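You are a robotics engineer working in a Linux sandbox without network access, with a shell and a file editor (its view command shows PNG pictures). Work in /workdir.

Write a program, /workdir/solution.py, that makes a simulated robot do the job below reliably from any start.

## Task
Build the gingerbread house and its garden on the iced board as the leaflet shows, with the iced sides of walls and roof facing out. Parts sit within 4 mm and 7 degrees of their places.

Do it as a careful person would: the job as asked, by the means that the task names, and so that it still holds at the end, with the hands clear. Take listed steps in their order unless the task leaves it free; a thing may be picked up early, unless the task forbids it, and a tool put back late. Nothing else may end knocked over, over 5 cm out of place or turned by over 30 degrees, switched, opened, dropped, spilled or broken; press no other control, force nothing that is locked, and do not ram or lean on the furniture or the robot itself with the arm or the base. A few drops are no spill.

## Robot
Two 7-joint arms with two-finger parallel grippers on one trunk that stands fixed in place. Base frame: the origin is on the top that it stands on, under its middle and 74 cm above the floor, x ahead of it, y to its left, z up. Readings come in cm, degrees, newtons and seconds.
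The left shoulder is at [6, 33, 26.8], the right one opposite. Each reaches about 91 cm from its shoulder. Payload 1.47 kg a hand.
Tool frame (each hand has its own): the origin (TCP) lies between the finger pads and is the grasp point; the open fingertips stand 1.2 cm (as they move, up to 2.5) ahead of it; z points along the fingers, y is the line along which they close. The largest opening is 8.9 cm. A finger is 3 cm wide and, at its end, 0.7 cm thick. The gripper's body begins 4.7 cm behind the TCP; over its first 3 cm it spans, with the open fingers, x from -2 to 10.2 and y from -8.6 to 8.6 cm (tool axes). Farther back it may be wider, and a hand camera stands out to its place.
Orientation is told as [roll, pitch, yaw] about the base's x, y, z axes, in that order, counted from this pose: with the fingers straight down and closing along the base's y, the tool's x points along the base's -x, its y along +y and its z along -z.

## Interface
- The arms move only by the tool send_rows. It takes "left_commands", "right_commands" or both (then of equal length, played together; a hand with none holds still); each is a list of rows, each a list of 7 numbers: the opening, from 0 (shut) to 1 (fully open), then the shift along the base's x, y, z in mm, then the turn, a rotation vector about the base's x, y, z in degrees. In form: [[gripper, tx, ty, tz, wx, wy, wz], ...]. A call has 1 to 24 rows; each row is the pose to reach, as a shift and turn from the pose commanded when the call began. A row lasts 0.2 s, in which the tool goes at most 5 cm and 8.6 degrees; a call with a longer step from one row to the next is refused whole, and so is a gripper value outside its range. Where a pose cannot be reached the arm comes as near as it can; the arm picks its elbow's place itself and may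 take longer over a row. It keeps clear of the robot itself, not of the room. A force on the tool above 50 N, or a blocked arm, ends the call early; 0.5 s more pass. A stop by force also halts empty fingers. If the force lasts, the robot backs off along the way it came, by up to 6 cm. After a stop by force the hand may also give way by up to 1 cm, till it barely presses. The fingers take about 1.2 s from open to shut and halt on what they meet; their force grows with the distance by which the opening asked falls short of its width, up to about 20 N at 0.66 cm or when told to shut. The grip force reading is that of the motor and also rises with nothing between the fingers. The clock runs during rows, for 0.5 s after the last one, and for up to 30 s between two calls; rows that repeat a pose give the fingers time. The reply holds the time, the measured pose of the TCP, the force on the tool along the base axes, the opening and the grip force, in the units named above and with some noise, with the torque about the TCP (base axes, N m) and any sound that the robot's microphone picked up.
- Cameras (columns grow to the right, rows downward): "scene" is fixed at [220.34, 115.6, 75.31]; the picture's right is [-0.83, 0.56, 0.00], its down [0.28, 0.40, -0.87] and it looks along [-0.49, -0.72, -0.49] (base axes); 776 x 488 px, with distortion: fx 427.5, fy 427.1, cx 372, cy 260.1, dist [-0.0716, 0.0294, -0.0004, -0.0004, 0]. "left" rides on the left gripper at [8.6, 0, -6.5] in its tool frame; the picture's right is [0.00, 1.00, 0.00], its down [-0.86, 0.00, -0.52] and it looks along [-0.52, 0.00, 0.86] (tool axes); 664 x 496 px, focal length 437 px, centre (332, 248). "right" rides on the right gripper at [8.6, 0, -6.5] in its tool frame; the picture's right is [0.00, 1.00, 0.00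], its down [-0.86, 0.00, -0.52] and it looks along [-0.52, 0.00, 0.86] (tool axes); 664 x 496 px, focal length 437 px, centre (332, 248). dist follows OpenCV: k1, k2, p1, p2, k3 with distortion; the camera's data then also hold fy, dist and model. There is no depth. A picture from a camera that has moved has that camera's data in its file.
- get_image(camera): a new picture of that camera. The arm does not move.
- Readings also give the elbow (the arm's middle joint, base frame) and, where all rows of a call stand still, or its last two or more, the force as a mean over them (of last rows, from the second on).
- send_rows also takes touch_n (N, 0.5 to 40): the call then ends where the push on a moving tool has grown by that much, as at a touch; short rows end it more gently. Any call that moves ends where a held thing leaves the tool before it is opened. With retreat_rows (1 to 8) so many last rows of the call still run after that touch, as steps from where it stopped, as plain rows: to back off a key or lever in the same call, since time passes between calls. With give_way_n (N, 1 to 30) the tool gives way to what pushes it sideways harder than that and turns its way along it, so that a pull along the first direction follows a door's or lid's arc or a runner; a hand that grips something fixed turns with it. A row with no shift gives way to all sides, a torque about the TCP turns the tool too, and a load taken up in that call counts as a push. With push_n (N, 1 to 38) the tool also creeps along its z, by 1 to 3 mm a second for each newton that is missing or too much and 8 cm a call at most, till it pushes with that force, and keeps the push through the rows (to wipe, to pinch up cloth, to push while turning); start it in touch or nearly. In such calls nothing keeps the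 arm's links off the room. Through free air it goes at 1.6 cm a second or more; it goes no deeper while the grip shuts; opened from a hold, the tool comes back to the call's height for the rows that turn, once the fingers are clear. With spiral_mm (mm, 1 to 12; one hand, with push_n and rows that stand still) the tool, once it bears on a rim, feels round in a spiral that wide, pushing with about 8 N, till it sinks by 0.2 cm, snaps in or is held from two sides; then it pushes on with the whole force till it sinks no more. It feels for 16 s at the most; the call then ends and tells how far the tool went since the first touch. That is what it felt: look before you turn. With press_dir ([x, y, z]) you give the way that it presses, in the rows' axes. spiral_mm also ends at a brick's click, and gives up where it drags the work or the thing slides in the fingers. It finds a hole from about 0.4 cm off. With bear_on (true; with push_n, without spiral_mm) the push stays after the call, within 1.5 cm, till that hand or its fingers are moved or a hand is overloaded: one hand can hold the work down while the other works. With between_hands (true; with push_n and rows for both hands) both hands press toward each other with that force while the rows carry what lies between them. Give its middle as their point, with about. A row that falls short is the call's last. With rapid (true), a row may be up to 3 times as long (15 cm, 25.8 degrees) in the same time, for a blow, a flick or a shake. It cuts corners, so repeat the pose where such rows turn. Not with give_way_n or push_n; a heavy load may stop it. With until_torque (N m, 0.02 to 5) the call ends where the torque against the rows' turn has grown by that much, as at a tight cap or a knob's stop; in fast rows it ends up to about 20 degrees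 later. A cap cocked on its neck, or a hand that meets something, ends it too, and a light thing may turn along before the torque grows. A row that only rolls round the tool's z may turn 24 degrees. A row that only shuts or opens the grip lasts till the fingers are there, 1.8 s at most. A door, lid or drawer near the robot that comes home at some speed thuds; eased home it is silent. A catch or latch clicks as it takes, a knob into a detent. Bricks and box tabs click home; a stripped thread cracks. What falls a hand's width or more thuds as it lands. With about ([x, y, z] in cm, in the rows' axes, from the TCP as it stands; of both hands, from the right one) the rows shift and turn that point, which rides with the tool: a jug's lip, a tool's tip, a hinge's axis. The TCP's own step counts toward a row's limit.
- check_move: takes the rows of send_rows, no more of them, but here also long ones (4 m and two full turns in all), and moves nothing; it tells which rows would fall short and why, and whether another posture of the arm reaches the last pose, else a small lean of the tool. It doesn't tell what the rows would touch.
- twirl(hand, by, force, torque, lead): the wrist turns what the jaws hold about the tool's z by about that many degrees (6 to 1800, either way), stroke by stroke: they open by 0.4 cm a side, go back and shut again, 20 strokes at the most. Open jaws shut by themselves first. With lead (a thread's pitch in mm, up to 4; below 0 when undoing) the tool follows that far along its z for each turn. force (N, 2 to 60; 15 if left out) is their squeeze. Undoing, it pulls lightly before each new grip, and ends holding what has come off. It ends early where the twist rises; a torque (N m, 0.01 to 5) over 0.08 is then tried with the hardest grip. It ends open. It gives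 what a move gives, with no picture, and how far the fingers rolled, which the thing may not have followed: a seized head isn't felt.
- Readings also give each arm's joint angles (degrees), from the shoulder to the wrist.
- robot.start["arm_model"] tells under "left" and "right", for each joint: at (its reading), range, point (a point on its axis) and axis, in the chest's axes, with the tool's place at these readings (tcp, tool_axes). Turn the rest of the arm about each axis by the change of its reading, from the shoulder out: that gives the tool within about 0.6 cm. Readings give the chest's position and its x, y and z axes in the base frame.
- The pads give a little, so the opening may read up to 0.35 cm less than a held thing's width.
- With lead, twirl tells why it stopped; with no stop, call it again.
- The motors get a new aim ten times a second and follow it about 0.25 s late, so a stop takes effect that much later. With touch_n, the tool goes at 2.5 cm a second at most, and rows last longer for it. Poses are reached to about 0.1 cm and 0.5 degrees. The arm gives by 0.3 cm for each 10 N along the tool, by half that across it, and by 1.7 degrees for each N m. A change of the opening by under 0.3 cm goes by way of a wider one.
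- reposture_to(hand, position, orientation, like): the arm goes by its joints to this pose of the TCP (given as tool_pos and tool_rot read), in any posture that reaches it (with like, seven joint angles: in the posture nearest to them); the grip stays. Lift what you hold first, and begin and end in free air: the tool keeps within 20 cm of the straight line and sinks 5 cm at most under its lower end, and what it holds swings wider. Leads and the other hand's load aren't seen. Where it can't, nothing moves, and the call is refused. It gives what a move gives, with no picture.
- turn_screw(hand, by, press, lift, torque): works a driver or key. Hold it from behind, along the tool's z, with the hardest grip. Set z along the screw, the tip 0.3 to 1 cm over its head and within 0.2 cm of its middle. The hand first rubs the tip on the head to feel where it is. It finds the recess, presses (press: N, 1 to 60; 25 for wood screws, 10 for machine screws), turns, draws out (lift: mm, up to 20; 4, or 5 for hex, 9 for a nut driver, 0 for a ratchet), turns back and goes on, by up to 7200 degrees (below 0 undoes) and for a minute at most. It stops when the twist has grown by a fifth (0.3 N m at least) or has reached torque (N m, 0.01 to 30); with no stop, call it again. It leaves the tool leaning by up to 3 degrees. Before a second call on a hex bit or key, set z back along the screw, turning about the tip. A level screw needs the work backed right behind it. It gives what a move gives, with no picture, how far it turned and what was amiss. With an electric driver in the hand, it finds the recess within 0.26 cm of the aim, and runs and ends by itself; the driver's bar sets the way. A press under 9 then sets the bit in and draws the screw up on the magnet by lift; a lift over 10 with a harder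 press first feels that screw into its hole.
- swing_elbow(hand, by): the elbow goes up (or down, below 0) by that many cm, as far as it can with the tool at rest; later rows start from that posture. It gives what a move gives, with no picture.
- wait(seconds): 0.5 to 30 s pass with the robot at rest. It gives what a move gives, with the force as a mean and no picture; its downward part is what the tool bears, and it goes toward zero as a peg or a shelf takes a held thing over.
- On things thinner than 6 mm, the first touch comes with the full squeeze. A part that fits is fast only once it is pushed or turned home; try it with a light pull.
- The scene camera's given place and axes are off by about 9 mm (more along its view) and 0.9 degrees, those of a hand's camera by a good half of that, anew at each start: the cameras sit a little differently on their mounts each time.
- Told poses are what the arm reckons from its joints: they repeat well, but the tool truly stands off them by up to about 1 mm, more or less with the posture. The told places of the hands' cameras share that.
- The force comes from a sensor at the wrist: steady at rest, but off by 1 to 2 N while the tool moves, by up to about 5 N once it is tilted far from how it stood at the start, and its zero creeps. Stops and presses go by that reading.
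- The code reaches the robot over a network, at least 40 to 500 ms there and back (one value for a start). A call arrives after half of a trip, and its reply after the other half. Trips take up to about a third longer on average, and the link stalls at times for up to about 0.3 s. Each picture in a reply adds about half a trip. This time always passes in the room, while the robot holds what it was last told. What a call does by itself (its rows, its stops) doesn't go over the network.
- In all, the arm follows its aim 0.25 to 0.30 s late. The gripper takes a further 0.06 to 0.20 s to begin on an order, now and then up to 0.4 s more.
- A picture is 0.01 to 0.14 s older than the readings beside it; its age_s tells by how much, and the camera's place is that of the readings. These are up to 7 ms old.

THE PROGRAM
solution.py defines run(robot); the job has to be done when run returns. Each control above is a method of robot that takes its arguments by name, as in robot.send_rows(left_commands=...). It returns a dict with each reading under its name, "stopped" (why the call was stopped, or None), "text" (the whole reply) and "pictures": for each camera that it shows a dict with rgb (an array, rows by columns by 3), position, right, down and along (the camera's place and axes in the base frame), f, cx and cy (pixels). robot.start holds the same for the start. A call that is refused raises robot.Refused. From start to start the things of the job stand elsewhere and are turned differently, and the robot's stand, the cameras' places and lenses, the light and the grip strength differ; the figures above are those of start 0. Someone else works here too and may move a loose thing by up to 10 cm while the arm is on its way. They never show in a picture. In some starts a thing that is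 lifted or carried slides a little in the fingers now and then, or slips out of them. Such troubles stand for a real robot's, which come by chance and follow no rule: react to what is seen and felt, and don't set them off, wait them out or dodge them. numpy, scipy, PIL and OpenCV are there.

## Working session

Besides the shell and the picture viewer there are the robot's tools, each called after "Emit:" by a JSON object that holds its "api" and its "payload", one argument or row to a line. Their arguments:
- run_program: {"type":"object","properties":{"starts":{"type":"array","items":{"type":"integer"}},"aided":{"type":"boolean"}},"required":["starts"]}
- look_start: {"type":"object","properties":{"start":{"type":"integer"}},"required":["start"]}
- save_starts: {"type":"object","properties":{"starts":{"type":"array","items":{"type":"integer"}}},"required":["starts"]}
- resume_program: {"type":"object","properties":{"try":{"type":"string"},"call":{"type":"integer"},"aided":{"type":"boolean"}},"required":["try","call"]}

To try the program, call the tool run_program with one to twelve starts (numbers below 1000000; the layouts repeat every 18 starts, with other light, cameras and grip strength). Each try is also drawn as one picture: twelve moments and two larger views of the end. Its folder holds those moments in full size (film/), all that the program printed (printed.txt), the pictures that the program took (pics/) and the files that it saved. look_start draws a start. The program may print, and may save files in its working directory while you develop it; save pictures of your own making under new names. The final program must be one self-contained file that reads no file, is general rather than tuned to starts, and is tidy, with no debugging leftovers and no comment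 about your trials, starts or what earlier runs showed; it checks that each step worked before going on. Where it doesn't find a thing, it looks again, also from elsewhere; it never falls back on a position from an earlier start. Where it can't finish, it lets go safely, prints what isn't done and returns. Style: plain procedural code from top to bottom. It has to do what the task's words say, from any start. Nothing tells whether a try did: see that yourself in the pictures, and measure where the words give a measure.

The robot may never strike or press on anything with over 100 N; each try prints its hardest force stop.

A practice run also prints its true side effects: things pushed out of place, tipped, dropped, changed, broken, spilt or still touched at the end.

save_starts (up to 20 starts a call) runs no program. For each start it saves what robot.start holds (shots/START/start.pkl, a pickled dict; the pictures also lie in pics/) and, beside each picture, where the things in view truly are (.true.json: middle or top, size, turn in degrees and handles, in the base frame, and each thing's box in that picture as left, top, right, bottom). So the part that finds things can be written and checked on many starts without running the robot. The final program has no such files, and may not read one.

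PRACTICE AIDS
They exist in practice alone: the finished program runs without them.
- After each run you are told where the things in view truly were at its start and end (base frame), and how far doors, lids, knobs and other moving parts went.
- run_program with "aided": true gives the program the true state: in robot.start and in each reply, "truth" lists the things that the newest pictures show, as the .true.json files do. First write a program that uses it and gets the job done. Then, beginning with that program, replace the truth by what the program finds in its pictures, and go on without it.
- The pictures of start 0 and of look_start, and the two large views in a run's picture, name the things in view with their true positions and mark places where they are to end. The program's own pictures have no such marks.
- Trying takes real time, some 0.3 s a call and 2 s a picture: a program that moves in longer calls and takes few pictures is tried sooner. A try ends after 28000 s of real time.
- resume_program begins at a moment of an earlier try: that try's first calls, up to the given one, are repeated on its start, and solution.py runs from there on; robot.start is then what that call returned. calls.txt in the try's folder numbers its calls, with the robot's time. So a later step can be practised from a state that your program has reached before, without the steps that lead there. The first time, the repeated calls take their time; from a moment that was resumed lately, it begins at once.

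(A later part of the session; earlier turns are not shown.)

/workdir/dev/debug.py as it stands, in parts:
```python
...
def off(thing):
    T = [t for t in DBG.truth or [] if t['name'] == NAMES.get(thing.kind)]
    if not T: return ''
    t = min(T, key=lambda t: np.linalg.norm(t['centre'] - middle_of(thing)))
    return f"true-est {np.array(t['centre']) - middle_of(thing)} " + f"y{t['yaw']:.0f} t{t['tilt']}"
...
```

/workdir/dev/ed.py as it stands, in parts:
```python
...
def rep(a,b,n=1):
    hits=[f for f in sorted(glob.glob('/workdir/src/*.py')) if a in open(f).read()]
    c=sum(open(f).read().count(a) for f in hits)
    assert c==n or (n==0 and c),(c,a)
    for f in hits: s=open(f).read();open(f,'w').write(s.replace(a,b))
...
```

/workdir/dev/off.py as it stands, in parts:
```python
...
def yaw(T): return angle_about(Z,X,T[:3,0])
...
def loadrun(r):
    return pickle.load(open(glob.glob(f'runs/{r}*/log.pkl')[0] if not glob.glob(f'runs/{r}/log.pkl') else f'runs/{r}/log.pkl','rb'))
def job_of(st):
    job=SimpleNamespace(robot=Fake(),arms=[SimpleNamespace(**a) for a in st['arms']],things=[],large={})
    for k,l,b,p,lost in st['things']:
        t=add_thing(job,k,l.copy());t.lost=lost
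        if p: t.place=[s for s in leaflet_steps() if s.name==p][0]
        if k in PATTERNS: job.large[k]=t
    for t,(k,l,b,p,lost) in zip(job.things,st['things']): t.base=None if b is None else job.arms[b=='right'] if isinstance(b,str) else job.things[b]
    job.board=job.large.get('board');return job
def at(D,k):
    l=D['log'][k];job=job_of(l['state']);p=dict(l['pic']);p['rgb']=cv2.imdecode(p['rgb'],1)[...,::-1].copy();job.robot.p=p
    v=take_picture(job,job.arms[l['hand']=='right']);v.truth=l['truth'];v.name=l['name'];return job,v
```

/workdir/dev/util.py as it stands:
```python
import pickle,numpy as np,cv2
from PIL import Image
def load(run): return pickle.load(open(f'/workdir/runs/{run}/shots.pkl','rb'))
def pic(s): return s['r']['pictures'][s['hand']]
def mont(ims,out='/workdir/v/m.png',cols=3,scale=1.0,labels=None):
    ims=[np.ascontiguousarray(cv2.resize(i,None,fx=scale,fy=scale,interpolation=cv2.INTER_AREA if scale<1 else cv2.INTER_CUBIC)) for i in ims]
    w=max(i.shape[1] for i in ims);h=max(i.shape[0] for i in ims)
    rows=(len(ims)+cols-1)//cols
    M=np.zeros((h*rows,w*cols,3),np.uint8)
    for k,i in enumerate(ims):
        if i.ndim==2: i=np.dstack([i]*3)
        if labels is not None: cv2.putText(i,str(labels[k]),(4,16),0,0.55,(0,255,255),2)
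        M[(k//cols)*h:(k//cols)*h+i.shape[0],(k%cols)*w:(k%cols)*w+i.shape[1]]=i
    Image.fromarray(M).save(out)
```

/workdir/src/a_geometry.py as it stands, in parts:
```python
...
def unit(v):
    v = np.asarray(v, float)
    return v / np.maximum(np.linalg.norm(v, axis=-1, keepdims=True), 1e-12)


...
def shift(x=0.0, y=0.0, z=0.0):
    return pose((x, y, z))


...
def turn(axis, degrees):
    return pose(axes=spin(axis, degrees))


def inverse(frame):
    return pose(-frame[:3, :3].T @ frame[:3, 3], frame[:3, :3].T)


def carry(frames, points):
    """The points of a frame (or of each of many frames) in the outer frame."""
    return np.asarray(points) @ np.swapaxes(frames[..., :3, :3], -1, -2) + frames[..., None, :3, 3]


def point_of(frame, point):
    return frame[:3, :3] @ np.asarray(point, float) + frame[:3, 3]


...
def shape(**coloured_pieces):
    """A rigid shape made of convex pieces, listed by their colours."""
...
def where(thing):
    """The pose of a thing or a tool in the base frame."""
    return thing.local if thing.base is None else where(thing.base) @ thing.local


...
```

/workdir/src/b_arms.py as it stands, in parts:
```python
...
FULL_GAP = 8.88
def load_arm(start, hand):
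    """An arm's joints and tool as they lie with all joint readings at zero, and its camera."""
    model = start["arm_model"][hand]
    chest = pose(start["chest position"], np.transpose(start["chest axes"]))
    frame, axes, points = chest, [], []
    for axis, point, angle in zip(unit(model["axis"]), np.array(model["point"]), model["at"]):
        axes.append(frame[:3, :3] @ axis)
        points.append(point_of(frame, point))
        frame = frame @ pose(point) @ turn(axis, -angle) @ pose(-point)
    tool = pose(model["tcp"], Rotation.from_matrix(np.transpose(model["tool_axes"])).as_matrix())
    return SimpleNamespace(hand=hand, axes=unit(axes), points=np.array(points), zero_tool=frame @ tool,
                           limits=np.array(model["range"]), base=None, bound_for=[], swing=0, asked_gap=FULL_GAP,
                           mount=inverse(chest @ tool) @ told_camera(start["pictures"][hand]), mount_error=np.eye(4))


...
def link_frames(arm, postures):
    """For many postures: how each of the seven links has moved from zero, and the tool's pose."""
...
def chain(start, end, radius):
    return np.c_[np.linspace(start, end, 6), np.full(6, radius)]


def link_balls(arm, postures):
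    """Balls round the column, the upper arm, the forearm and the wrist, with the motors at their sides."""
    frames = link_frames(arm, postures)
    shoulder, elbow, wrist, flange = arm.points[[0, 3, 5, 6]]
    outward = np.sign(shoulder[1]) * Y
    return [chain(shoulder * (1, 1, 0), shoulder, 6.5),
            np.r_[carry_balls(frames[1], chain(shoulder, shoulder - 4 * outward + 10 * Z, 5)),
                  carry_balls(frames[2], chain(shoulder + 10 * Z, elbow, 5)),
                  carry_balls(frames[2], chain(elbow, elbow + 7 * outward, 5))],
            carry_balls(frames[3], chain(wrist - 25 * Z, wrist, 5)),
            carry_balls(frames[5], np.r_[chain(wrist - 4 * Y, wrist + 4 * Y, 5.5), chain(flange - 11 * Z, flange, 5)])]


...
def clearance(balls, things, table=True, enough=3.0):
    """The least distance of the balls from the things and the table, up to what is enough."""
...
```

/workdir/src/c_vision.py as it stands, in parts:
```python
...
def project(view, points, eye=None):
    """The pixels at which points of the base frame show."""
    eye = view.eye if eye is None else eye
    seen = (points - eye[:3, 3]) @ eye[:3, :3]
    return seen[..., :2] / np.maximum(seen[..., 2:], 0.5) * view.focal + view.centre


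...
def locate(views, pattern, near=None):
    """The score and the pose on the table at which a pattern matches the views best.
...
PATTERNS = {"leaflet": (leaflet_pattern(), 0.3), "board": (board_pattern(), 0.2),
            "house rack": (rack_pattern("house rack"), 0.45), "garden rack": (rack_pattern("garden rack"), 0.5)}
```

```bash
cd /workdir && cat > dev/t32.py <<'E'
exec(open('dev/off.py').read())
rows=[]
for f in sorted(glob.glob('runs/0[23]*/log.pkl')):
    D=pickle.load(open(f,'rb'))
    try: j=job_of(D['end']);lf=j.large['leaflet']
    except Exception: continue
    rel=inverse(where(j.board))@where(lf)
    rows.append((int(f.split('start')[1].split('/')[0])%18,f[5:16],where(lf)[:2,3].round(1),round(yaw(where(lf))),where(j.board)[:2,3].round(1),round(yaw(where(j.board))),[a.swing for a in j.arms]))
for r in sorted(rows,key=lambda r:r[0]): print(*r)
D=loadrun('032_start27');ims=[]
je=job_of(D['end'])
for k in range(0,11):
    l=D['log'][k];job,v=at(D,k);v.eye=v.told@je.arms[l['hand']=='right'].mount_error
    lf=je.large['leaflet'];im=v.rgb.copy()
    C=carry(where(lf),lf.shape.pieces[0].corners)
    if ((C-v.eye[:3,3])@v.eye[:3,2]).min()>1:
        cv2.polylines(im,[cv2.convexHull(project(v,C).round().astype(np.int32))],True,(0,0,255),1)
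    ims.append(im)
m=np.vstack([np.hstack([ims[k] for k in r]) for r in ((1,3),(6,10))])
cv2.imwrite('v/m.png',m[...,::-1])
E
python3 dev/t32.py
```

```text
0 023_start0/ [25.6  2.8] 88 [44.3  5.7] 102 [15, -165]
0 028_start0/ [25.6  2.4] 88 [44.3  5.7] 102 [15, -165]
0 032_start18 [25.2  3.2] 88 [44.3  5.8] 102 [20, -165]
1 032_start19 [28.8 -2. ] 88 [43.1  1.9] 90 [-165, 0]
2 023_start2/ [28.4 -1.2] 96 [45.1 -7.2] 92 [-165, -20]
2 024_start2/ [28.4 -1.6] 96 [45.2 -7.1] 92 [-165, -20]
2 026_start2/ [28.4 -1.6] 96 [45.2 -7.1] 92 [-165, -20]
2 029_start20 [27.2 -1.6] 96 [45.  -7.2] 92 [-165, -10]
2 031_start20 [27.2 -1.6] 96 [45.  -7.2] 92 [-165, -10]
3 023_start3/ [27.2 -4.4] 92 [46.2 -2.9] 91 [-165, 5]
3 028_start3/ [27.2 -4.4] 92 [46.1 -2.8] 91 [-165, 5]
3 029_start21 [27.2 -4. ] 92 [46.1 -2.7] 91 [-165, 5]
3 032_start39 [27.2 -4.8] 92 [46.1 -2.8] 91 [-165, 5]
4 032_start22 [27.2  3.2] 92 [45.8 -6.2] 91 [15, -165]
5 032_start23 [27.2 -2.4] 88 [40.7 -3.1] 90 [-165, 15]
6 023_start6/ [32.4 28.8] 92 [54.4 20.1] 80 [-35, -165]
6 028_start6/ [32.4 28.8] 92 [54.3 20.1] 80 [-35, -165]
6 029_start24 [32.8 28. ] 92 [54.3 20.3] 80 [-35, -165]
7 023_start7/ [27.6 -3.2] 92 [43.2 -3. ] 90 [-165, 0]
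7 024_start7/ [27.6 -2.8] 92 [43. -3.] 90 [-165, 0]
8 023_start8/ [ 31.2 -21.2] 132 [40.3 -5.7] 135 [-165, 10]
8 024_start8/ [ 30.8 -21.2] 132 [40.3 -5.7] 135 [-165, 10]
8 026_start8/ [ 30.8 -21.2] 132 [40.3 -5.8] 135 [-165, 10]
8 028_start8/ [ 30.8 -21.2] 132 [40.3 -5.8] 135 [-165, 10]
8 029_start26 [ 31.6 -21.6] 132 [40.4 -5.7] 135 [-165, 10]
8 032_start44 [ 31.2 -21.6] 132 [40.4 -5.9] 135 [-165, 10]
9 032_start27 [27.6 -2. ] 88 [43.8  0.4] 90 [-165, 10]
10 023_start10 [28.4 -0.8] 92 [41.7 -3. ] 92 [-165, -10]
10 024_start10 [28.4 -0.8] 92 [41.7 -3.1] 92 [-165, -10]
10 027_start10 [28.4 -0.8] 92 [41.7 -3. ] 92 [-165, -10]
10 028_start10 [28.4 -0.8] 92 [41.7 -3. ] 92 [-165, -10]
11 023_start11 [26.4  0.8] 88 [48.7  2. ] -3 [10, -165]
11 024_start11 [26.4  0.8] 88 [48.8  2. ] -3 [10, -165]
11 029_start29 [26.4  0.4] 88 [48.7  1.9] -3 [5, 0]
12 028_start12 [25.6 -2.4] 84 [42.2 -6.2] 96 [-165, 30]
12 029_start30 [26.4 -3.2] 84 [42.3 -6.2] 96 [-165, 25]
12 031_start30 [26.4 -3.2] 84 [42.2 -6.1] 96 [-165, 25]
13 032_start31 [26.8 -4.8] 88 [46.2 -5.1] 6 [-165, 20]
14 023_start14 [29.6 -4.4] 92 [ 48.9 -14. ] 91 [-165, -15]
14 024_start14 [29.6 -4.4] 92 [ 48.9 -14. ] 91 [-165, -15]
14 026_start14 [29.6 -4.4] 92 [ 48.7 -14. ] 91 [-165, -15]
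14 029_start32 [28.8 -4.8] 88 [ 48.9 -14.1] 91 [-165, 5]
15 023_start15 [26.8  2.4] 88 [48.3  6.5] 83 [10, -165]
15 024_start15 [26.8  2.4] 88 [48.4  6.4] 83 [10, -165]
15 026_start15 [26.8  2.4] 88 [48.4  6.5] 83 [10, -165]
15 027_start15 [26.8  2.4] 88 [48.3  6.5] 83 [10, -165]
15 028_start15 [26.8  2.4] 88 [48.3  6.5] 83 [10, -165]
15 029_start33 [26.4  1.2] 88 [48.3  6.4] 83 [10, -165]
16 023_start16 [26.8  0. ] 84 [47.6 -4.5] 12 [-5, -165]
16 024_start16 [26.8  0. ] 84 [47.6 -4.5] 12 [-5, -165]
17 023_start17 [27.2 -3.6] 88 [48.  -6.7] -5 [-165, 15]
17 028_start17 [27.2 -3.6] 88 [48.1 -6.7] -6 [-165, 15]
```

View /workdir/v/m.png

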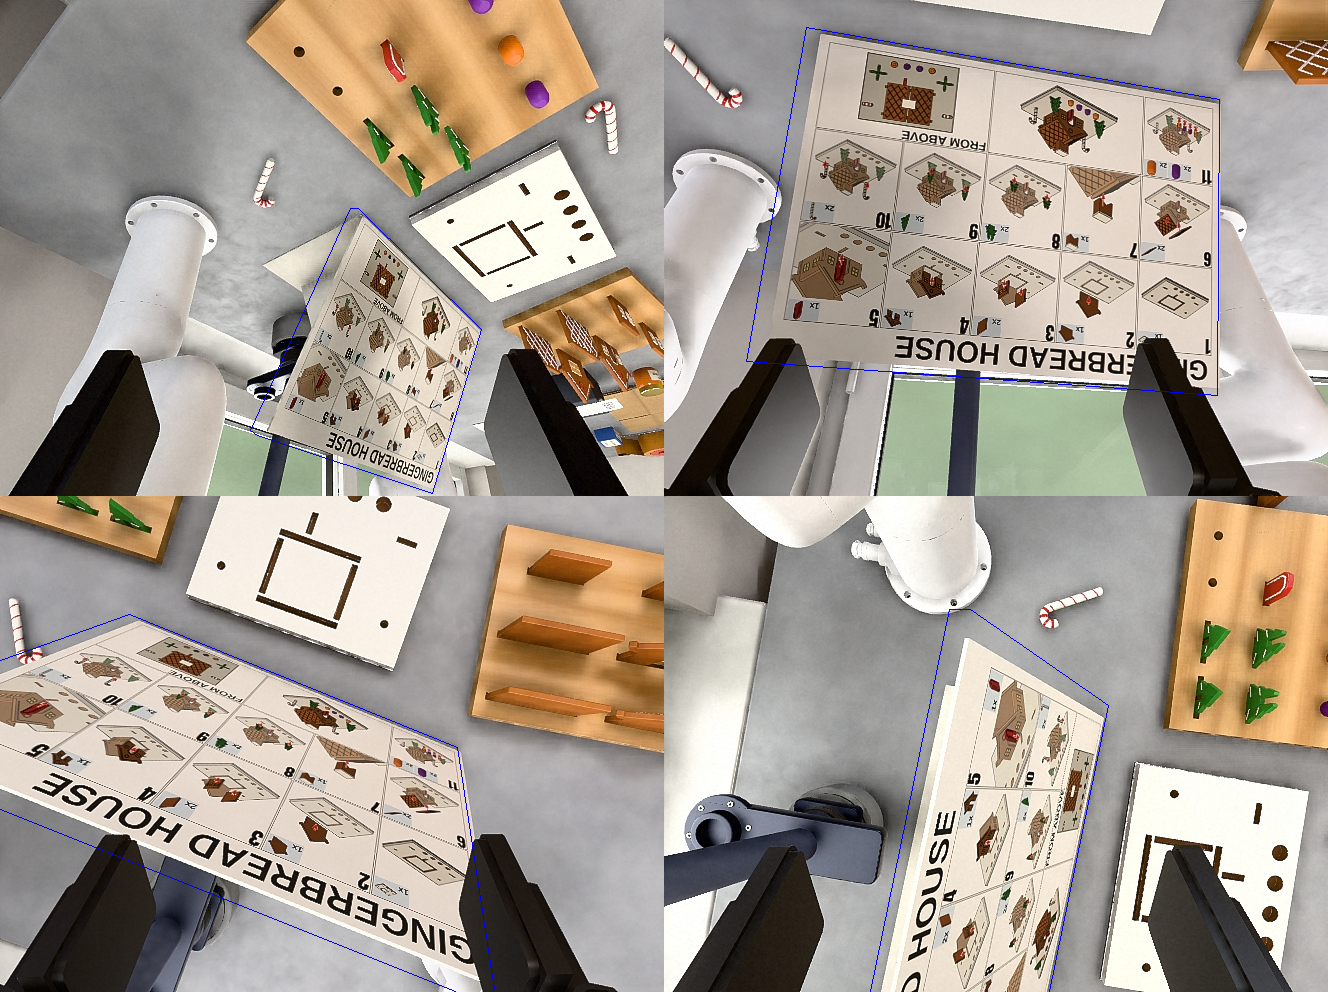

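```bash
cd /workdir && cat > dev/t33.py <<'E'
exec(open('dev/off.py').read())
R='023_start0 028_start0 032_start18 023_start2 029_start20 023_start14 029_start32 023_start15 029_start33 028_start12 029_start30 032_start27 032_start19 032_start31 032_start22 032_start44 023_start8 023_start6 029_start24'.split()
for r in R:
    D=loadrun(r);je=job_of(D['end']);V=[]
    for k,l in enumerate(D['log'][:24]):
        if l['name']=='roll_and_look' and k>4: break
        job,v=at(D,k);v.eye=v.told@je.arms[l['hand']=='right'].mount_error;V.append(v)
    lf=je.large['leaflet'];s,F=locate(V,PATTERNS['leaflet'][0],where(lf));s2,F2=locate(V,PATTERNS['leaflet'][0],F@turn(Z,1))
    print(r,len(V),where(lf)[:2,3],round(yaw(where(lf))),'->',round(s,2),F[:2,3],round(yaw(F)),round(s2,2),F2[:2,3],round(yaw(F2)))
    if r=='032_start27':
        ims=[]
        for v in V:
            im=v.rgb.copy();C=carry(F if s>s2 else F2,lf.shape.pieces[0].corners)
            if ((C-v.eye[:3,3])@v.eye[:3,2]).min()>1: cv2.polylines(im,[cv2.convexHull(project(v,C).round().astype(np.int32))],True,(0,0,255),1)
            ims.append(im)
        cv2.imwrite('v/m.png',np.vstack([np.hstack([ims[k] for k in r]) for r in ((1,3),(6,10))])[...,::-1])
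E
python3 dev/t33.py
```

```text
023_start0 9 [25.6  2.8] 88 -> 0.46 [26.   3.6] 90 0.46 [26.   3.2] 89
028_start0 11 [25.6  2.4] 88 -> 0.44 [26.   3.2] 90 0.45 [26.   3.2] 89
032_start18 11 [25.2  3.2] 88 -> 0.45 [26.   3.6] 90 0.45 [26.   3.6] 89
023_start2 9 [28.4 -1.2] 96 -> 0.49 [27.6 -1.6] 96 0.5 [27.6 -1.6] 95
029_start20 11 [27.2 -1.6] 96 -> 0.48 [27.6 -1.6] 96 0.49 [27.6 -1.6] 95
023_start14 9 [29.6 -4.4] 92 -> 0.44 [29.2 -4.4] 90 0.44 [29.2 -4.4] 91
029_start32 11 [28.8 -4.8] 88 -> 0.51 [29.2 -4.8] 90 0.5 [29.2 -4.4] 91
023_start15 9 [26.8  2.4] 88 -> 0.51 [26.8  2.4] 88 0.52 [26.8  2. ] 87
029_start33 11 [26.4  1.2] 88 -> 0.42 [26.8  2. ] 88 0.43 [26.8  2. ] 87
028_start12 11 [25.6 -2.4] 84 -> 0.49 [26.4 -2.4] 86 0.49 [26.4 -2.8] 85
029_start30 11 [26.4 -3.2] 84 -> 0.48 [26.4 -2.4] 86 0.47 [26.4 -2.8] 85
032_start27 11 [27.6 -2. ] 88 -> 0.56 [27.6 -2.8] 88 0.56 [27.6 -2.8] 87
032_start19 11 [28.8 -2. ] 88 -> 0.47 [28.4 -2.8] 86 0.46 [28.4 -2.8] 87
032_start31 11 [26.8 -4.8] 88 -> 0.5 [26.8 -4.8] 86 0.49 [26.4 -4.8] 85
032_start22 11 [27.2  3.2] 92 -> 0.48 [27.2  3.2] 94 0.48 [27.2  3.2] 93
032_start44 11 [ 31.2 -21.6] 132 -> 0.42 [ 31.2 -21.6] 132 0.42 [ 31.2 -21.2] 133
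023_start8 9 [ 31.2 -21.2] 132 -> 0.41 [ 31.2 -21.2] 132 0.41 [ 31.2 -21.6] 131
023_start6 9 [32.4 28.8] 92 -> 0.4 [32.8 28.4] 94 0.38 [32.8 28.4] 93
029_start24 11 [32.8 28. ] 92 -> 0.45 [32.8 28.4] 94 0.44 [32.8 28.4] 93
```

View /workdir/v/m.png

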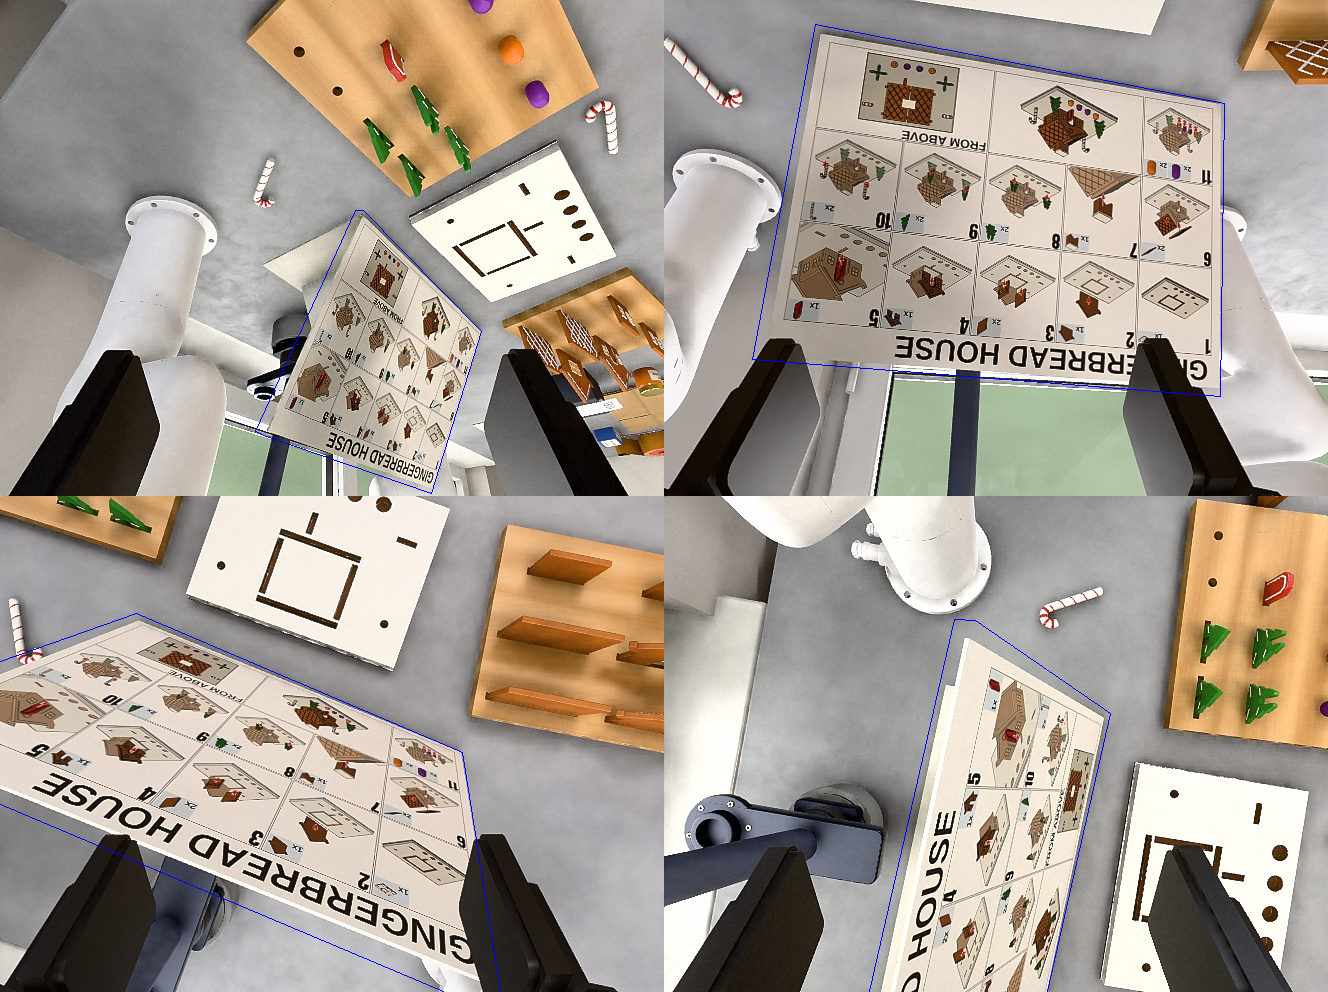

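```bash
cd /workdir && cat > dev/t31.py <<'E'
exec(open('dev/off.py').read())
rows=[]
G={0:(26,3.4,89.5),2:(27.6,-1.6,95),14:(29.2,-4.5,90.5),15:(26.8,2.1,87.5),12:(26.4,-2.6,85.5),9:(27.6,-2.8,87.5),1:(28.4,-2.8,86.5),13:(26.6,-4.8,85.5),4:(27.2,3.2,93.5),8:(31.2,-21.4,132),6:(32.8,28.4,94)}
for f in sorted(glob.glob('runs/0[23]*/log.pkl')):
    n=int(f.split('start')[1].split('/')[0])%18
    if n not in G: continue
    D=pickle.load(open(f,'rb'))
    if not D.get('legs'): continue
    j=job_of(D['end']);lf=j.large['leaflet'];lf.local=shift(*G[n][:2])@turn(Z,G[n][2]);P=carry(where(lf),lf.shape.skin);P=P[P[:,2]>20]
    for L in D['legs']:
        if L['end'] is None: continue
        h=L['hand']=='right';arm=j.arms[h];q=np.array(L['end'])
        up=link_balls(arm,[q])[1]
        c=[clearance(b[None],[lf],table=False,enough=9) for b in up] if clearance(up,[lf],table=False,enough=9)<3.6 else None
        if c:
            k=int(np.argmin(c));p=P[np.argmin(np.linalg.norm(P-up[k,:3],axis=1))]
            loc=point_of(inverse(link_frames(arm,[q])[1][0]),p)-arm.points[0]
            rows.append((min(c),f[5:16],L['n'],L['hand'],k,q.round(),loc.round(1)))
for r in sorted(rows,key=lambda r:r[0])[:32]: print(f'{r[0]:.1f}',*r[1:])
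print(len(rows))
E
python3 dev/t31.py
```

```text
1.3 032_start31 1064 right 2 [ 25.  31. -38.  94.  43.  89.  36.] [5.9 5.4 4. ]
1.3 032_start19 516 right 5 [20. 53.  3. 51. 27. 93. 60.] [5.3 6.9 7.6]
1.3 032_start27 610 right 5 [17. 53.  8. 51. 24. 94. 60.] [4.7 7.3 6.8]
1.3 032_start31 679 right 2 [ 52.  39.  12.  82.  -8.  60. -23.] [6.5 2.6 4.8]
1.4 032_start31 652 right 2 [ 22.  29. -14.  80.  22. 103.  27.] [5.8 5.8 3.6]
1.4 032_start31 801 right 2 [ 42.  34.   6.  92.  38.  39. 100.] [6.5 4.  3.8]
1.4 032_start31 441 right 2 [ 20.  29.   8.  88.  23.  92. -68.] [5.6 6.1 3.5]
1.5 032_start31 865 right 2 [ 18.  28. -22.  93.  30.  90.  28.] [5.5 6.2 3.4]
1.5 032_start31 440 right 2 [ 20.  28.   8.  85.  23.  96. -66.] [5.7 6.1 3.4]
1.6 032_start22 848 left 4 [42. 43.  1. 77. -1. 60. 44.] [ 7.1 -3.4  7.1]
1.6 032_start31 488 right 2 [25. 26. -7. 72. 15. 89. 58.] [5.6 6.  2.3]
1.7 032_start31 608 right 2 [ 23.  24. -31. 101.  46.  76.  54.] [5.4 6.3 1.9]
1.8 032_start31 696 right 2 [ 38.  28.   7.  90.  -5.  64. -47.] [6.6 4.6 3. ]
1.8 032_start31 1030 right 2 [ 26.  24.   2. 104.  42.  51.  80.] [5.7 6.  2. ]
1.8 032_start31 736 right 2 [ 23.  22.  40. 122. -50.  -4. -68.] [5.5 6.3 1.8]
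1.8 032_start27 388 right 3 [ 18.  46.   4.  44.  21. 115.  46.] [5.6 7.1 6.3]
1.9 032_start18 312 left 3 [ 22.  33. -23.  70.  35. 106.  41.] [ 6.5 -5.4  4.7]
2.0 032_start22 281 left 3 [ 18.  43.  -3.  54.  30. 102.  58.] [ 5.5 -7.2  5.5]
2.0 032_start18 781 left 4 [  23.   31.  -41.  118.  -16.   25. -102.] [ 6.7 -5.3  4.5]
2.0 032_start31 697 right 2 [ 26.  20.  -2. 105.   1.  55. -72.] [5.8 6.  1.7]
2.0 032_start44 128 right 4 [  13.   46.  -17.   69.   14.   67. -129.] [6.6 5.4 6.6]
2.1 032_start22 886 left 4 [39. 38.  2. 85. -2. 57. 72.] [ 7.5 -4.   6.3]
2.1 032_start22 492 left 2 [ 17.  40.  -0.  84.  59.  70. -16.] [ 5.2 -7.8  3.8]
2.2 032_start31 516 right 2 [ 20.  16. -16.  93.  34.  89.  58.] [5.4 6.5 1.1]
2.2 032_start18 60 left 2 [-18.  32.  -9.  87.   2.  57.  34.] [ 1.4 -8.8  0.4]
2.2 032_start19 416 right 3 [ 10.  49.  27.  44.   7. 113.  54.] [4.9 8.4 6.1]
2.2 032_start31 188 right 1 [ 36.  17.  -0. 102.  -0.  61. 120.] [6.9 4.8 1.7]
2.3 032_start18 58 left 2 [-19.  31.  -7.  86.  11.  63. -90.] [ 1.3 -8.9  0.3]
2.3 032_start27 1091 right 4 [ 38.  40.   1.  72.  24.  58. 108.] [7.7 3.7 7. ]
2.3 032_start31 83 right 1 [ 38.  16.   4. 108.  -2.  56.  37.] [7.1 4.5 1.6]
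2.3 032_start31 1125 right 1 [ 32.  14.   6.  89.   1.  71. -22.] [6.6 5.2 1.3]
2.3 032_start31 996 right 1 [33. 14. -1. 73.  1. 84. -8.] [6.6 5.2 1.2]
238
```

```bash
cd /workdir && python3 dev/legs.py 032 2>&1 | cut -c1-230; awk -F'[][ ]' '$2>=802 && $2<=880' runs/032_start27/log.txt | grep -v 'fit \|agree\|line_up' | cut -c1-250
```

```text
032_start18 489 r  off141 el28 [ 9.  1.  6. 10.] [ 49. -52.  -2. 154.  -5.  82.  25.] [ 81. -75.   4. 145.   8.  66.  -4.] [ 21. -19.  24.] [ 6. -7. 46.]
032_start18 510 r  off58 el26 [15.  2.  8. 13.] [ 69. -50.  11. 151. -28.  44. -41.] [ 69. -70.  15. 150. -10.  51.  63.] [19.  1. 36.] [13. -3. 45.]
032_start19 740 l REF [ 9. 20. 50. 11.] [-31. -23.  -3. 165.  21.  42.  64.] [ -51.   31.    5.  119.   41.   97. -158.] [31. 44.  9.] [39. 43. 11.]
032_start23 295 r slow3.0 [20. 20.  6.  9.] [ 17. -25.   0. 137.  25.  59. 106.] [ 33. -51. -39. 117. -30. 104.  88.] [ 41. -15.  28.] [ 30. -52.  39.]
032_start23 651 l REF [ 1. 20. 52.  4.] [  43.  -31.  -39.  166.  152.  -42. -101.] [ 12. -15. -12. 154.  75.  -3. -30.] [19. 36.  9.] [49. 41. 18.]
032_start23 653 l REF [ 9. 20. 52. 13.] [ 28. -23. -26. 160. 114. -22. -66.] [ 12. -15. -12. 154.  75.  -3. -30.] [37. 44. 13.] [49. 41. 18.]
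032_start23 655 l REF [12. 20. 51. 14.] [ 10. -14. -10. 154.  78.  -3. -32.] [-19.   1.  14. 142.  -1.  36.  40.] [49. 41. 18.] [46. 37.  8.]
032_start23 715 r slow3.0 [38. 19. 20. 12.] [36. 34. 12. 88. 49. 42.  5.] [ 34.  -8. -13. 103.   9.  73.  46.] [49. 23. 19.] [ 50. -13.  39.]
032_start23 946 r slow2.9 [21. 20.  8.  9.] [ 17.  10.  -6. 121.  43.  57.  64.] [ 33. -51. -39. 117. -30. 104.  88.] [ 51. -13.  16.] [ 30. -52.  39.]
032_start27 819 l REF [22. 20. 50. 12.] [ -33.  -24.   19.  132. -115.  -29.  -21.] [-46. -10.  20. 127. -60.  20. -62.] [52. 27. 36.] [56. 59. 35.]
032_start27 821 l REF [33. 18. 48. 11.] [-133.  -50.   73.  103. -116.  -41.   24.] [-117.  -33.   60.  106.  -75.   -1.  -18.] [57. 59. 35.] [55. 69. 60.]
032_start27 823 l REF [36. 17. 49. 12.] [-139.  -52.   58.   92. -102.  -25.   30.] [-120.  -34.   52.  101.  -68.    7.  -14.] [55. 69. 60.] [45. 74. 70.]
032_start27 825 l REF [34. 17. 51. 11.] [-162.  -58.   44.   76. -105.  -36.   61.] [-101.  -16.   47.  109.  -34.   39.  -59.] [45. 74. 70.] [37. 81. 48.]
032_start27 827 l  off24 el7 [36. 20. 52.  9.] [-175.  -36.   90.   61. -163.  -54.   90.] [-106.  -15.   57.   99.  -83.   -8.   42.] [37. 81. 52.] [58. 65. 61.]
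032_start27 828 l REF [31. 20. 51. 13.] [-130.  -30.   65.   93.  -88.  -24.   64.] [-84. -12.  45. 115. -46.   7.  29.] [58. 65. 61.] [58. 66. 49.]
032_start27 830 l REF [36. 18. 50. 11.] [-145.  -44.   69.   89. -105.  -42.  119.] [-118.  -32.   58.  101.  -80.  -22.   87.] [58. 66. 49.] [59. 61. 62.]
032_start27 832 l REF [32. 18. 50. 13.] [-122.  -34.   58.  100.  -80.  -25.   91.] [-91. -19.  47. 113. -55.  -2.  56.] [59. 61. 62.] [57. 64. 57.]
032_start27 834 l REF [31. 18. 50. 12.] [-132.  -39.   62.   93. -103.  -31.  127.] [-84. -17.  44. 115. -53.   3.  60.] [57. 64. 57.] [57. 65. 53.]
032_start27 836 l REF [23. 17. 50. 12.] [-136.  -42.   64.   93. -105.  -35.  138.] [-37.   6.  25. 137.  -4.  38.  -6.] [57. 65. 53.] [48. 42.  8.]
032_start31 957 l  stopped [27. 20. 51. 14.] [  6.   7.  -3. 129.   0.  45.  32.] [  6.   3.  -4. 126.  -5.  47.  46.] [52. 30. 12.] [54. 32. 16.]
032_start31 979 l  stopped [27. 19. 32. 12.] [ -7.   7.  11. 129.  -2.  45. -17.] [ 39.  34.  11.  81.  -6.  66. -64.] [52. 30. 12.] [ 49. -13.  17.]
032_start39 314 l slow3.2 [37. 20.  7. 11.] [  4.  29.  17.  70.  30.  87. -14.] [-15.  -2.   6.  95.  14.  89.  20.] [59.  4. 33.] [52. 33. 38.]
032_start39 586 r slow3.3 [21. 20.  5.  9.] [ 20.  -5.   6. 124.  26.  49. 110.] [ 39. -54. -40. 117. -33. 107.  92.] [48. -6. 25.] [ 30. -52.  39.]
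032_start39 619 r slow3.4 [33. 14.  7. 14.] [ 55.  29.   8. 104. -77.   6. -18.] [ 51.   8.  -4. 107. -66.  31.  10.] [32. 30. 16.] [54. 11. 34.]
032_start39 652 r slow3.2 [22. 20.  7.  8.] [ 10.  24. -12.  94.  25.  91.  32.] [ 39. -54. -40. 117. -33. 107.  92.] [ 53. -24.  18.] [ 30. -52.  39.]
032_start39 781 r slow3.2 [27. 20.  7. 11.] [  8.  18.  -6. 109.  40.  65.  60.] [ 23. -18. -23. 113.   3.  86.  76.] [ 57. -20.  16.] [ 44. -32.  36.]
032_start44 786 l REF [ 2. 20. 48.  5.] [ -57.  -10.  -14.  169. -139.  -40.   32.] [-11. -26. -10. 165. -64.  23. -60.] [23. 37.  9.] [39. 47. 14.]
032_start44 787 l REF [ 2. 20. 48.  5.] [ -57.  -10.  -14.  169. -139.  -40.   32.] [ -34.  -18.  -12.  167. -101.   -9.  -14.] [23. 37.  9.] [36. 46. 10.]
032_start44 789 l REF [ 6. 20. 48. 13.] [ -35.  -17.  -10.  165. -108.  -10.   -6.] [-11. -26. -10. 165. -64.  23. -60.] [36. 46. 10.] [39. 47. 14.]
032_start44 826 l REF [ 4.  7. 34.  9.] [ 21. -34.   9. 168.  19.  74.  18.] [   4.    4.   36.  148.   21.   86. -166.] [16. 21. 11.] [12. 16. 11.]
032_start44 892 l REF [ 1.  8. 31.  8.] [  4. -18.  27. 161. -72.  -4.  88.] [  -5.  -26.   44.  165. -151.  -38.  114.] [37.  7. 14.] [15. 21.  7.]
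032_start44 893 l REF [ 7. 13. 31. 13.] [  4. -18.  27. 161. -72.  -4.  88.] [  -1.  -22.   36.  163. -112.  -21.  101.] [37.  7. 14.] [24.  8. 10.]
032_start44 895 l REF [ 1.  6. 29.  8.] [ 60. -29. -23. 177. -58.   6.  42.] [  -5.  -26.   44.  165. -151.  -38.  114.] [24.  8. 10.] [15. 21.  7.]
032_start44 897 l REF [-2.  7. 30. 12.] [ 91. -58. -57. 181. -84.  36.  38.] [  50.  -40.  -11.  172. -121.    0.   82.] [20.  8. 11.] [25.  7. 16.]
032_start44 932 l REF [ 4.  7. 34.  9.] [ 30. -33.  -1. 168.  14.  72.  23.] [   6.    3.   34.  148.   21.   86. -166.] [16. 21. 11.] [12. 16. 11.]
1576 [[-2.04 -3.43  2.16  3.23]
 [ 2.86  2.04  5.36  5.82]
 [10.14  6.2   6.42  7.62]]
[802 1177s/2426 p157] put True true-est [-0.04 -0.12 -0.1 ] y-89 t5 cpu 5.9
[802 1177s/2427 p157] fit_in_hole [156, 157] 145/167 [-4.58 -0.51] -89.57 true-est [-0.11  0.1  -0.02] y-89 t5
[802 1177s/2427 p157] sits_right True true-est [-0.04 -0.12 -0.1 ] y-89 t5
[802 1177s/2427 p157] FILL left candy cane True
[802 1177s/2443 p157] next_move ===== right candy cane garden rack1.2 left w 2.98 1.00 1.00 5.78 gap 4.38 4.38 hover 2.20 cpu 13.2
[815 1210s/2490 p159]   grip True calls 3 2.88 2.53 6.50 | 6
[816 1212s/2494 p159] take True 6.10 true-est [-0.12 -0.02 -0.02] y-63 t90
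[819 1216s/2504 p159] REFUSED reposture_to it found no way there; nothing moved
[821 1231s/2535 p159] REFUSED reposture_to it found no way there; nothing moved
[823 1244s/2561 p159] REFUSED reposture_to it found no way there; nothing moved
[825 1252s/2578 p159] REFUSED reposture_to it found no way there; nothing moved
[826 1271s/2617 p159] travel FAILED left [-175.4  -36.    89.5   61.1 -162.6  -54.4   90.4] [ -62.52   40.61   13.71  113.6    41.66  104.49 -156.  ]
[826 1271s/2617 p159] put False true-est [ 0.07 -0.06 -0.06] y44 t111
[826 1271s/2617 p159] next_move ===== None garden rack0 left w 2.98 0.00 1.44 10.14 gap None 4.38 hover 1
[827 1274s/2623 p159]     posture off left 24.47
[828 1274s/2623 p159] REFUSED reposture_to it found no way there; nothing moved
[830 1281s/2637 p159] REFUSED reposture_to it found no way there; nothing moved
[832 1288s/2650 p159] REFUSED reposture_to it found no way there; nothing moved
[834 1292s/2660 p159] REFUSED reposture_to it found no way there; nothing moved
[836 1299s/2674 p159] REFUSED reposture_to it found no way there; nothing moved
[842 1335s/2745 p161]   hold [161, 160] 73/93 35/56 [ 0.19 -0.06 -0.47] true-est [-0.06 -0.05 -0.06] y92 t90
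[847 1341s/2758 p161]     stop send_rows left [47.64, 41.49, 4.39] [-0.3, -0.1, 0.0] 2.88 6.10 stopped in row 5 (left hand): touch 
[847 1341s/2758 p161] push_home True [0.08 0.02 0.01]
[849 1341s/2762 p163]   hold [162, 163] 68/94 35/53 [-0.03 -0.09 -0.33] true-est [-0.11 -0.12 -0.04] y92 t90
[856 1352s/2780 p165] put True true-est [-0.05 -0.16  0.06] y92 t90 cpu 3.0
[856 1352s/2792 p165] next_move ===== right candy cane garden rack1.2 left w 0.96 0.20 1.75 2.92 gap 1.46 2.36 hover 2.20 cpu 11.3
[865 1378s/2828 p166]     stop send_rows left [46.32, 40.42, 4.67] [0.0, -0.1, -0.3] 1.47 0.10 stopped in row 5 (left hand): touch 
[869 1381s/2837 p167]   grip True calls 3 0.96 0.51 17.40 | 18
[870 1383s/2841 p167] take True 17.70 true-est [ 0.   -0.14  0.08] y92 t90
[877 1395s/2871 p169]   hold [169, 168] 70/89 91/100 [ 0.01 -0.09 -0.14] true-est [-0.2  -0.02 -0.03] y2 t0
```

```bash
cd /workdir && cat > dev/t34.py <<'E'
exec(open('dev/off.py').read())
rows=[]
for f in sorted(glob.glob('runs/0[23]*/log.pkl')):
    D=pickle.load(open(f,'rb'))
    for L in D.get('legs') or []:
        h=L['hand']=='right';q0,q=L['q'][h],np.array(L['like'])
        rows.append((min(q0[5],q[5]),max(abs(q0[4]),abs(q[4])),max(q0[3],q[3]),L['end'] is None))
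R=np.array(rows)
for lo,hi in ((-99,-10),(-10,0),(0,10),(10,20),(20,30),(30,200)):
    m=(R[:,0]>=lo)&(R[:,0]<hi);print('q6',lo,hi,m.sum(),R[m,3].sum())
for lo,hi in ((0,60),(60,80),(80,100),(100,200)):
    m=(R[:,1]>=lo)&(R[:,1]<hi);print('q5',lo,hi,m.sum(),R[m,3].sum())
E
python3 dev/t34.py; cat dev/t9.py dev/t10.py; sed -n 50,70p src/b_arms.py
```

```text
q6 -99 -10 45 16.0
q6 -10 0 13 2.0
q6 0 10 18 1.0
q6 10 20 14 0.0
q6 20 30 25 0.0
q6 30 200 1496 3.0
q5 0 60 1531 3.0
q5 60 80 28 1.0
q5 80 100 11 2.0
q5 100 200 41 16.0
exec(open('dev/off.py').read())
import json,re
LEAF=[(25.6,2.8,88),(28.4,-2,88),(28.4,-1.6,96),(27.2,-4.4,92),(27.2,2.8,92),(27.6,-2,92),(32.4,28.8,92),(27.6,-2.8,92),(30.8,-21.2,132),(27.6,-2.4,88),(28.4,-.8,92),(26.4,.8,88),(25.6,-2.4,84),(26.8,-4.8,84),(29.6,-4.4,92),(26.8,2.4,88),(26.8,0,84),(27.2,-3.6,88)]
def truth_job(n):
    d=pickle.load(open(f'shots/{n}/start.pkl','rb'));job=mkjob(d);job.large={}
    L=open('v/summ.txt').read().split('== ')[n+1].split('\n')[1:]
    T=[]
    for l in L:
        m=re.match(r'\s*(.*?) (\[.*?\]) \[.*?\] (\S+) (\S+) (\[.*?\])',l)
        if m: T.append((m[1],np.array(eval(m[2])),float(m[3]),float(m[4]),eval(m[5])))
    g=lambda name:[t for t in T if t[0]==name]
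    P=lambda t:pose(t[1]*(1,1,0))@turn(Z,t[2])
    add_thing(job,'trunk',np.eye(4))
    for k,F in(('board',P(g('iced board')[0])),('house rack',P(g('gable with window')[0])@shift(7,-9)),('garden rack',P(g('red door cookie')[0])@shift(-3.5,-2))):
        job.large[k]=r=add_thing(job,k,F)
        for part,*s in PACKED.get(k,[]): add_thing(job,part,pose(s),r)
    job.board=job.large['board'];add_thing(job,'clutter',where(job.large['house rack']))
    job.large['leaflet']=add_thing(job,'leaflet',shift(*LEAF[n][:2])@turn(Z,LEAF[n][2]))
    for a in job.arms: a.swing=free_swing(job,a)
    for k,name in(('chimney','chimney cookie'),('cane','candy cane')):
        for t in g(name):
            att=turn(Z,t[2])@(np.eye(4) if t[3]<10 else turn(Y,90) if k=='chimney' and 3<t[4][1]<4 else turn(X,90))
            add_thing(job,k,resting(SHAPES[k],t[1],att,ground(job,t[1])))
    return job
if __name__=='__main__':
  for n in map(int,sys.argv[1:]):
    job=truth_job(n);out=[];t0=time.time()
    for s in leaflet_steps():
        part=[p for p in job.things if p.kind==s.kind and p.place is None][0]
        t=time.time();m=plan_move(job,part,s)
        out.append(f"{s.kind[:2]+s.kind[-3:]}:"+(f"{m.arm.hand[0]}{m.hold.cost:.1f}/{m.cost:.1f}/{m.total:.1f}" if m else 'NONE'))
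        note_pose(part,where(job.board)@s.poses[0],job.board);part.place=s
    print(n,round(time.time()-t0),' '.join(out))
exec(open('dev/t9.py').read().split("if __name__")[0])
def built(n,upto='cane'):
    job=truth_job(n)
    for a in job.arms: a.swing=free_swing(job,a)
    for s in leaflet_steps():
        if s.kind==upto: break
        part=[p for p in job.things if p.kind==s.kind and p.place is None][0]
        note_pose(part,where(job.board)@s.poses[0],job.board);part.place=s
    return job
def topview(job,label):
    im=np.full((250,400,3),200,np.uint8);f=lambda P:np.c_[200-P[:,1]*3,235-P[:,0]*3].round().astype(np.int32)
    col=dict(white=(255,255,255),wood=(230,170,100),dark=(90,90,90),brown=(140,70,10),candy=(255,0,0),green=(0,130,0),red=(150,0,0),purple=(130,0,200),orange=(255,120,0))
    for t in job.things:
        for p in t.shape.pieces: cv2.fillConvexPoly(im,cv2.convexHull(f(carry(where(t),p.corners))),(170,190,255) if t.kind=='leaflet' else col[p.colour])
    for a in job.arms: cv2.circle(im,tuple(f(a.points[:1])[0].tolist()),19,(0,0,0),1)
    return im
if __name__=='__main__':
  for n in map(int,sys.argv[1:]):
    job=built(n);out=[]
    for s in [s for s in leaflet_steps() if s.kind=='cane']:
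        for _ in range(4):
            t=time.time();m=next(filter(None,(plan_way(job,c,[s]) for c in job.things if c.kind=='cane' and c.place is None)),None)
            if m is None: out.append(f'NONE {time.time()-t:.0f}s');break
            out.append(f"{m.arm.hand[0]} w{m.hold.width:.0f} c{m.hold.cost} t{m.total:.1f}>{m.spot.base[:1]}{'' if m.spot.lift else '_'} {time.time()-t:.0f}s")
            m.part.base,m.part.local=job.large[m.spot.base],m.target
            if m.spot is s: m.part.place=s;out.append('|');break
    print(n,' '.join(out),flush=True)
    cosine = ((reach ** 2).sum(1) - upper @ upper - fore @ fore) / (2 * np.linalg.norm(upper) * np.linalg.norm(fore))
    within = np.abs(cosine) < 0.95
    if not within.any():
        return np.zeros((0, 7))
    q7, hand, reach = q7[within], hand[within], unit(reach[within])
    q4 = angle_about(axes[3], fore, upper) + np.degrees(np.arccos(cosine[within]))
    bent = spin(axes[3], q4)
    span = unit(upper + bent @ fore)
    swing = unit(np.cross(span, reach))
    aimed = spin(swing, angle_about(swing, span, reach))
    roll_axis, pitch_axis = aimed @ bent @ axes[4], hand @ axes[5]
    along_roll, along_pitch = (roll_axis * reach).sum(1), (pitch_axis * reach).sum(1)
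    ratio = -along_roll * along_pitch / np.sqrt(np.maximum((1 - along_roll ** 2) * (1 - along_pitch ** 2), 1e-9))
    found = []
    for side, lean in product((1, -1), (1, -1)):
        swivel = angle_about(reach, roll_axis, pitch_axis) + side * np.degrees(np.arccos(np.clip(ratio, -1, 1)))
        ball = spin(reach, swivel) @ aimed
        q1 = angle_about(axes[0], lean * np.cross(axes[1], axes[2]), ball @ axes[2])
        rest = spin(axes[0], -q1) @ ball
        q2 = angle_about(axes[1], axes[2], rest @ axes[2])
        q3 = angle_about(axes[2], axes[1], spin(axes[1], -q2) @ rest @ axes[1])
```

```bash
cd /workdir && cat dev/ed.py && python3 - <<'E'
exec(open('dev/ed.py').read())
rep('''    return SimpleNamespace(hand=hand, axes=unit(axes), points=np.array(points), zero_tool=frame @ tool,
                           limits=np.array(model["range"]), base=None, bound_for=[], swing=0, asked_gap=FULL_GAP,''',
'''    limits = np.array(model["range"], float)
    limits[5, 0] = 4    # with the wrist bent backward, the robot often finds no way on
    return SimpleNamespace(hand=hand, axes=unit(axes), points=np.array(points), zero_tool=frame @ tool,
                           limits=limits, base=None, bound_for=[], swing=0, asked_gap=FULL_GAP,''',1)
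rep('chain(shoulder, shoulder - 4 * outward + 10 * Z, 5)','chain(shoulder, shoulder - 5.5 * outward + 8.5 * Z, 5)',1)
E
sed -i 's/^LEAF=.*/LEAF=[(26,3.4,89.5),(28.4,-2.8,86.5),(27.6,-1.6,95),(27.2,-4.4,92),(27.2,3.2,93.5),(27.4,-2.2,90),(32.8,28.4,94),(27.6,-2.8,92),(31.2,-21.4,132),(27.6,-2.8,87.5),(28.4,-.8,92),(26.4,.8,88),(26.4,-2.6,85.5),(26.6,-4.8,85.5),(29.2,-4.5,90.5),(26.8,2.1,87.5),(26.8,0,84),(27.2,-3.6,88)]/' dev/t9.py
export OMP_NUM_THREADS=1 OPENBLAS_NUM_THREADS=1; (timeout 560 python3 dev/t10.py 5 9 15 8 0 1 2 3 4 > v/a.txt &  timeout 560 python3 dev/t10.py 6 7 10 11 12 13 14 16 17 > v/b.txt; wait); cat v/a.txt v/b.txt
```

```text
import glob
def rep(a,b,n=1):
    hits=[f for f in sorted(glob.glob('/workdir/src/*.py')) if a in open(f).read()]
    c=sum(open(f).read().count(a) for f in hits)
    assert c==n or (n==0 and c),(c,a)
    for f in hits: s=open(f).read();open(f,'w').write(s.replace(a,b))
def func(name,new):
    import re
    for f in sorted(glob.glob('/workdir/src/*.py')):
        s=open(f).read();m=re.search(r'^def '+name+r'\(.*?(?=\n\n\n|\n?\Z)',s,re.S|re.M)
        if m:
            new=new.strip('\n');open(f,'w').write(s[:m.start()]+new+s[m.end()+(0 if new else 3):]);return
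    raise KeyError(name)
5 l w1 c0.2 t1.5>g 187s l w1 c0.0 t0.7>b 161s | NONE 160s
6 l w1 c0.6 t1.6>g 16s l w1 c0.5 t1.5>b 0s | l w1 c1.0 t4.3>b 0s |
7 l w1 c0.2 t1.6>g 17s l w1 c0.0 t0.7>b 0s | NONE 124s
10 l w1 c0.7 t2.4>g 10s l w1 c0.0 t0.7>b 0s | l w1 c0.0 t2.9>g_ 61s l w1 c0.7 t4.4>g 14s l w1 c0.0 t1.1>b 0s |
11 l w1 c1.5 t4.4>g_ 63s l w1 c0.6 t5.1>g 18s l w1 c0.5 t2.3>b 0s | l w1 c0.6 t2.9>b 0s |
12 l w1 c0.2 t1.4>g 11s l w1 c0.0 t0.7>b 0s | l w1 c0.6 t1.7>g 12s l w1 c0.5 t2.0>b 0s |
13 l w8 c2.0 t4.9>g_ 44s l w1 c1.0 t5.2>g 14s l w1 c0.0 t1.4>b 0s | l w1 c0.6 t2.1>b 0s |
14 l w1 c0.2 t2.8>g 16s r w1 c0.0 t1.6>b 0s | l w1 c0.2 t2.8>g 13s l w1 c0.0 t1.0>b 0s |
16 l w1 c0.6 t1.6>g 13s l w1 c0.0 t1.4>b 0s | l w1 c1.5 t2.9>g 11s l w1 c0.0 t0.8>b 0s |
17 l w1 c0.6 t2.0>g 14s l w1 c0.0 t1.5>b 0s | l w1 c0.7 t3.5>g 12s l w1 c0.0 t0.9>b 0s |
```

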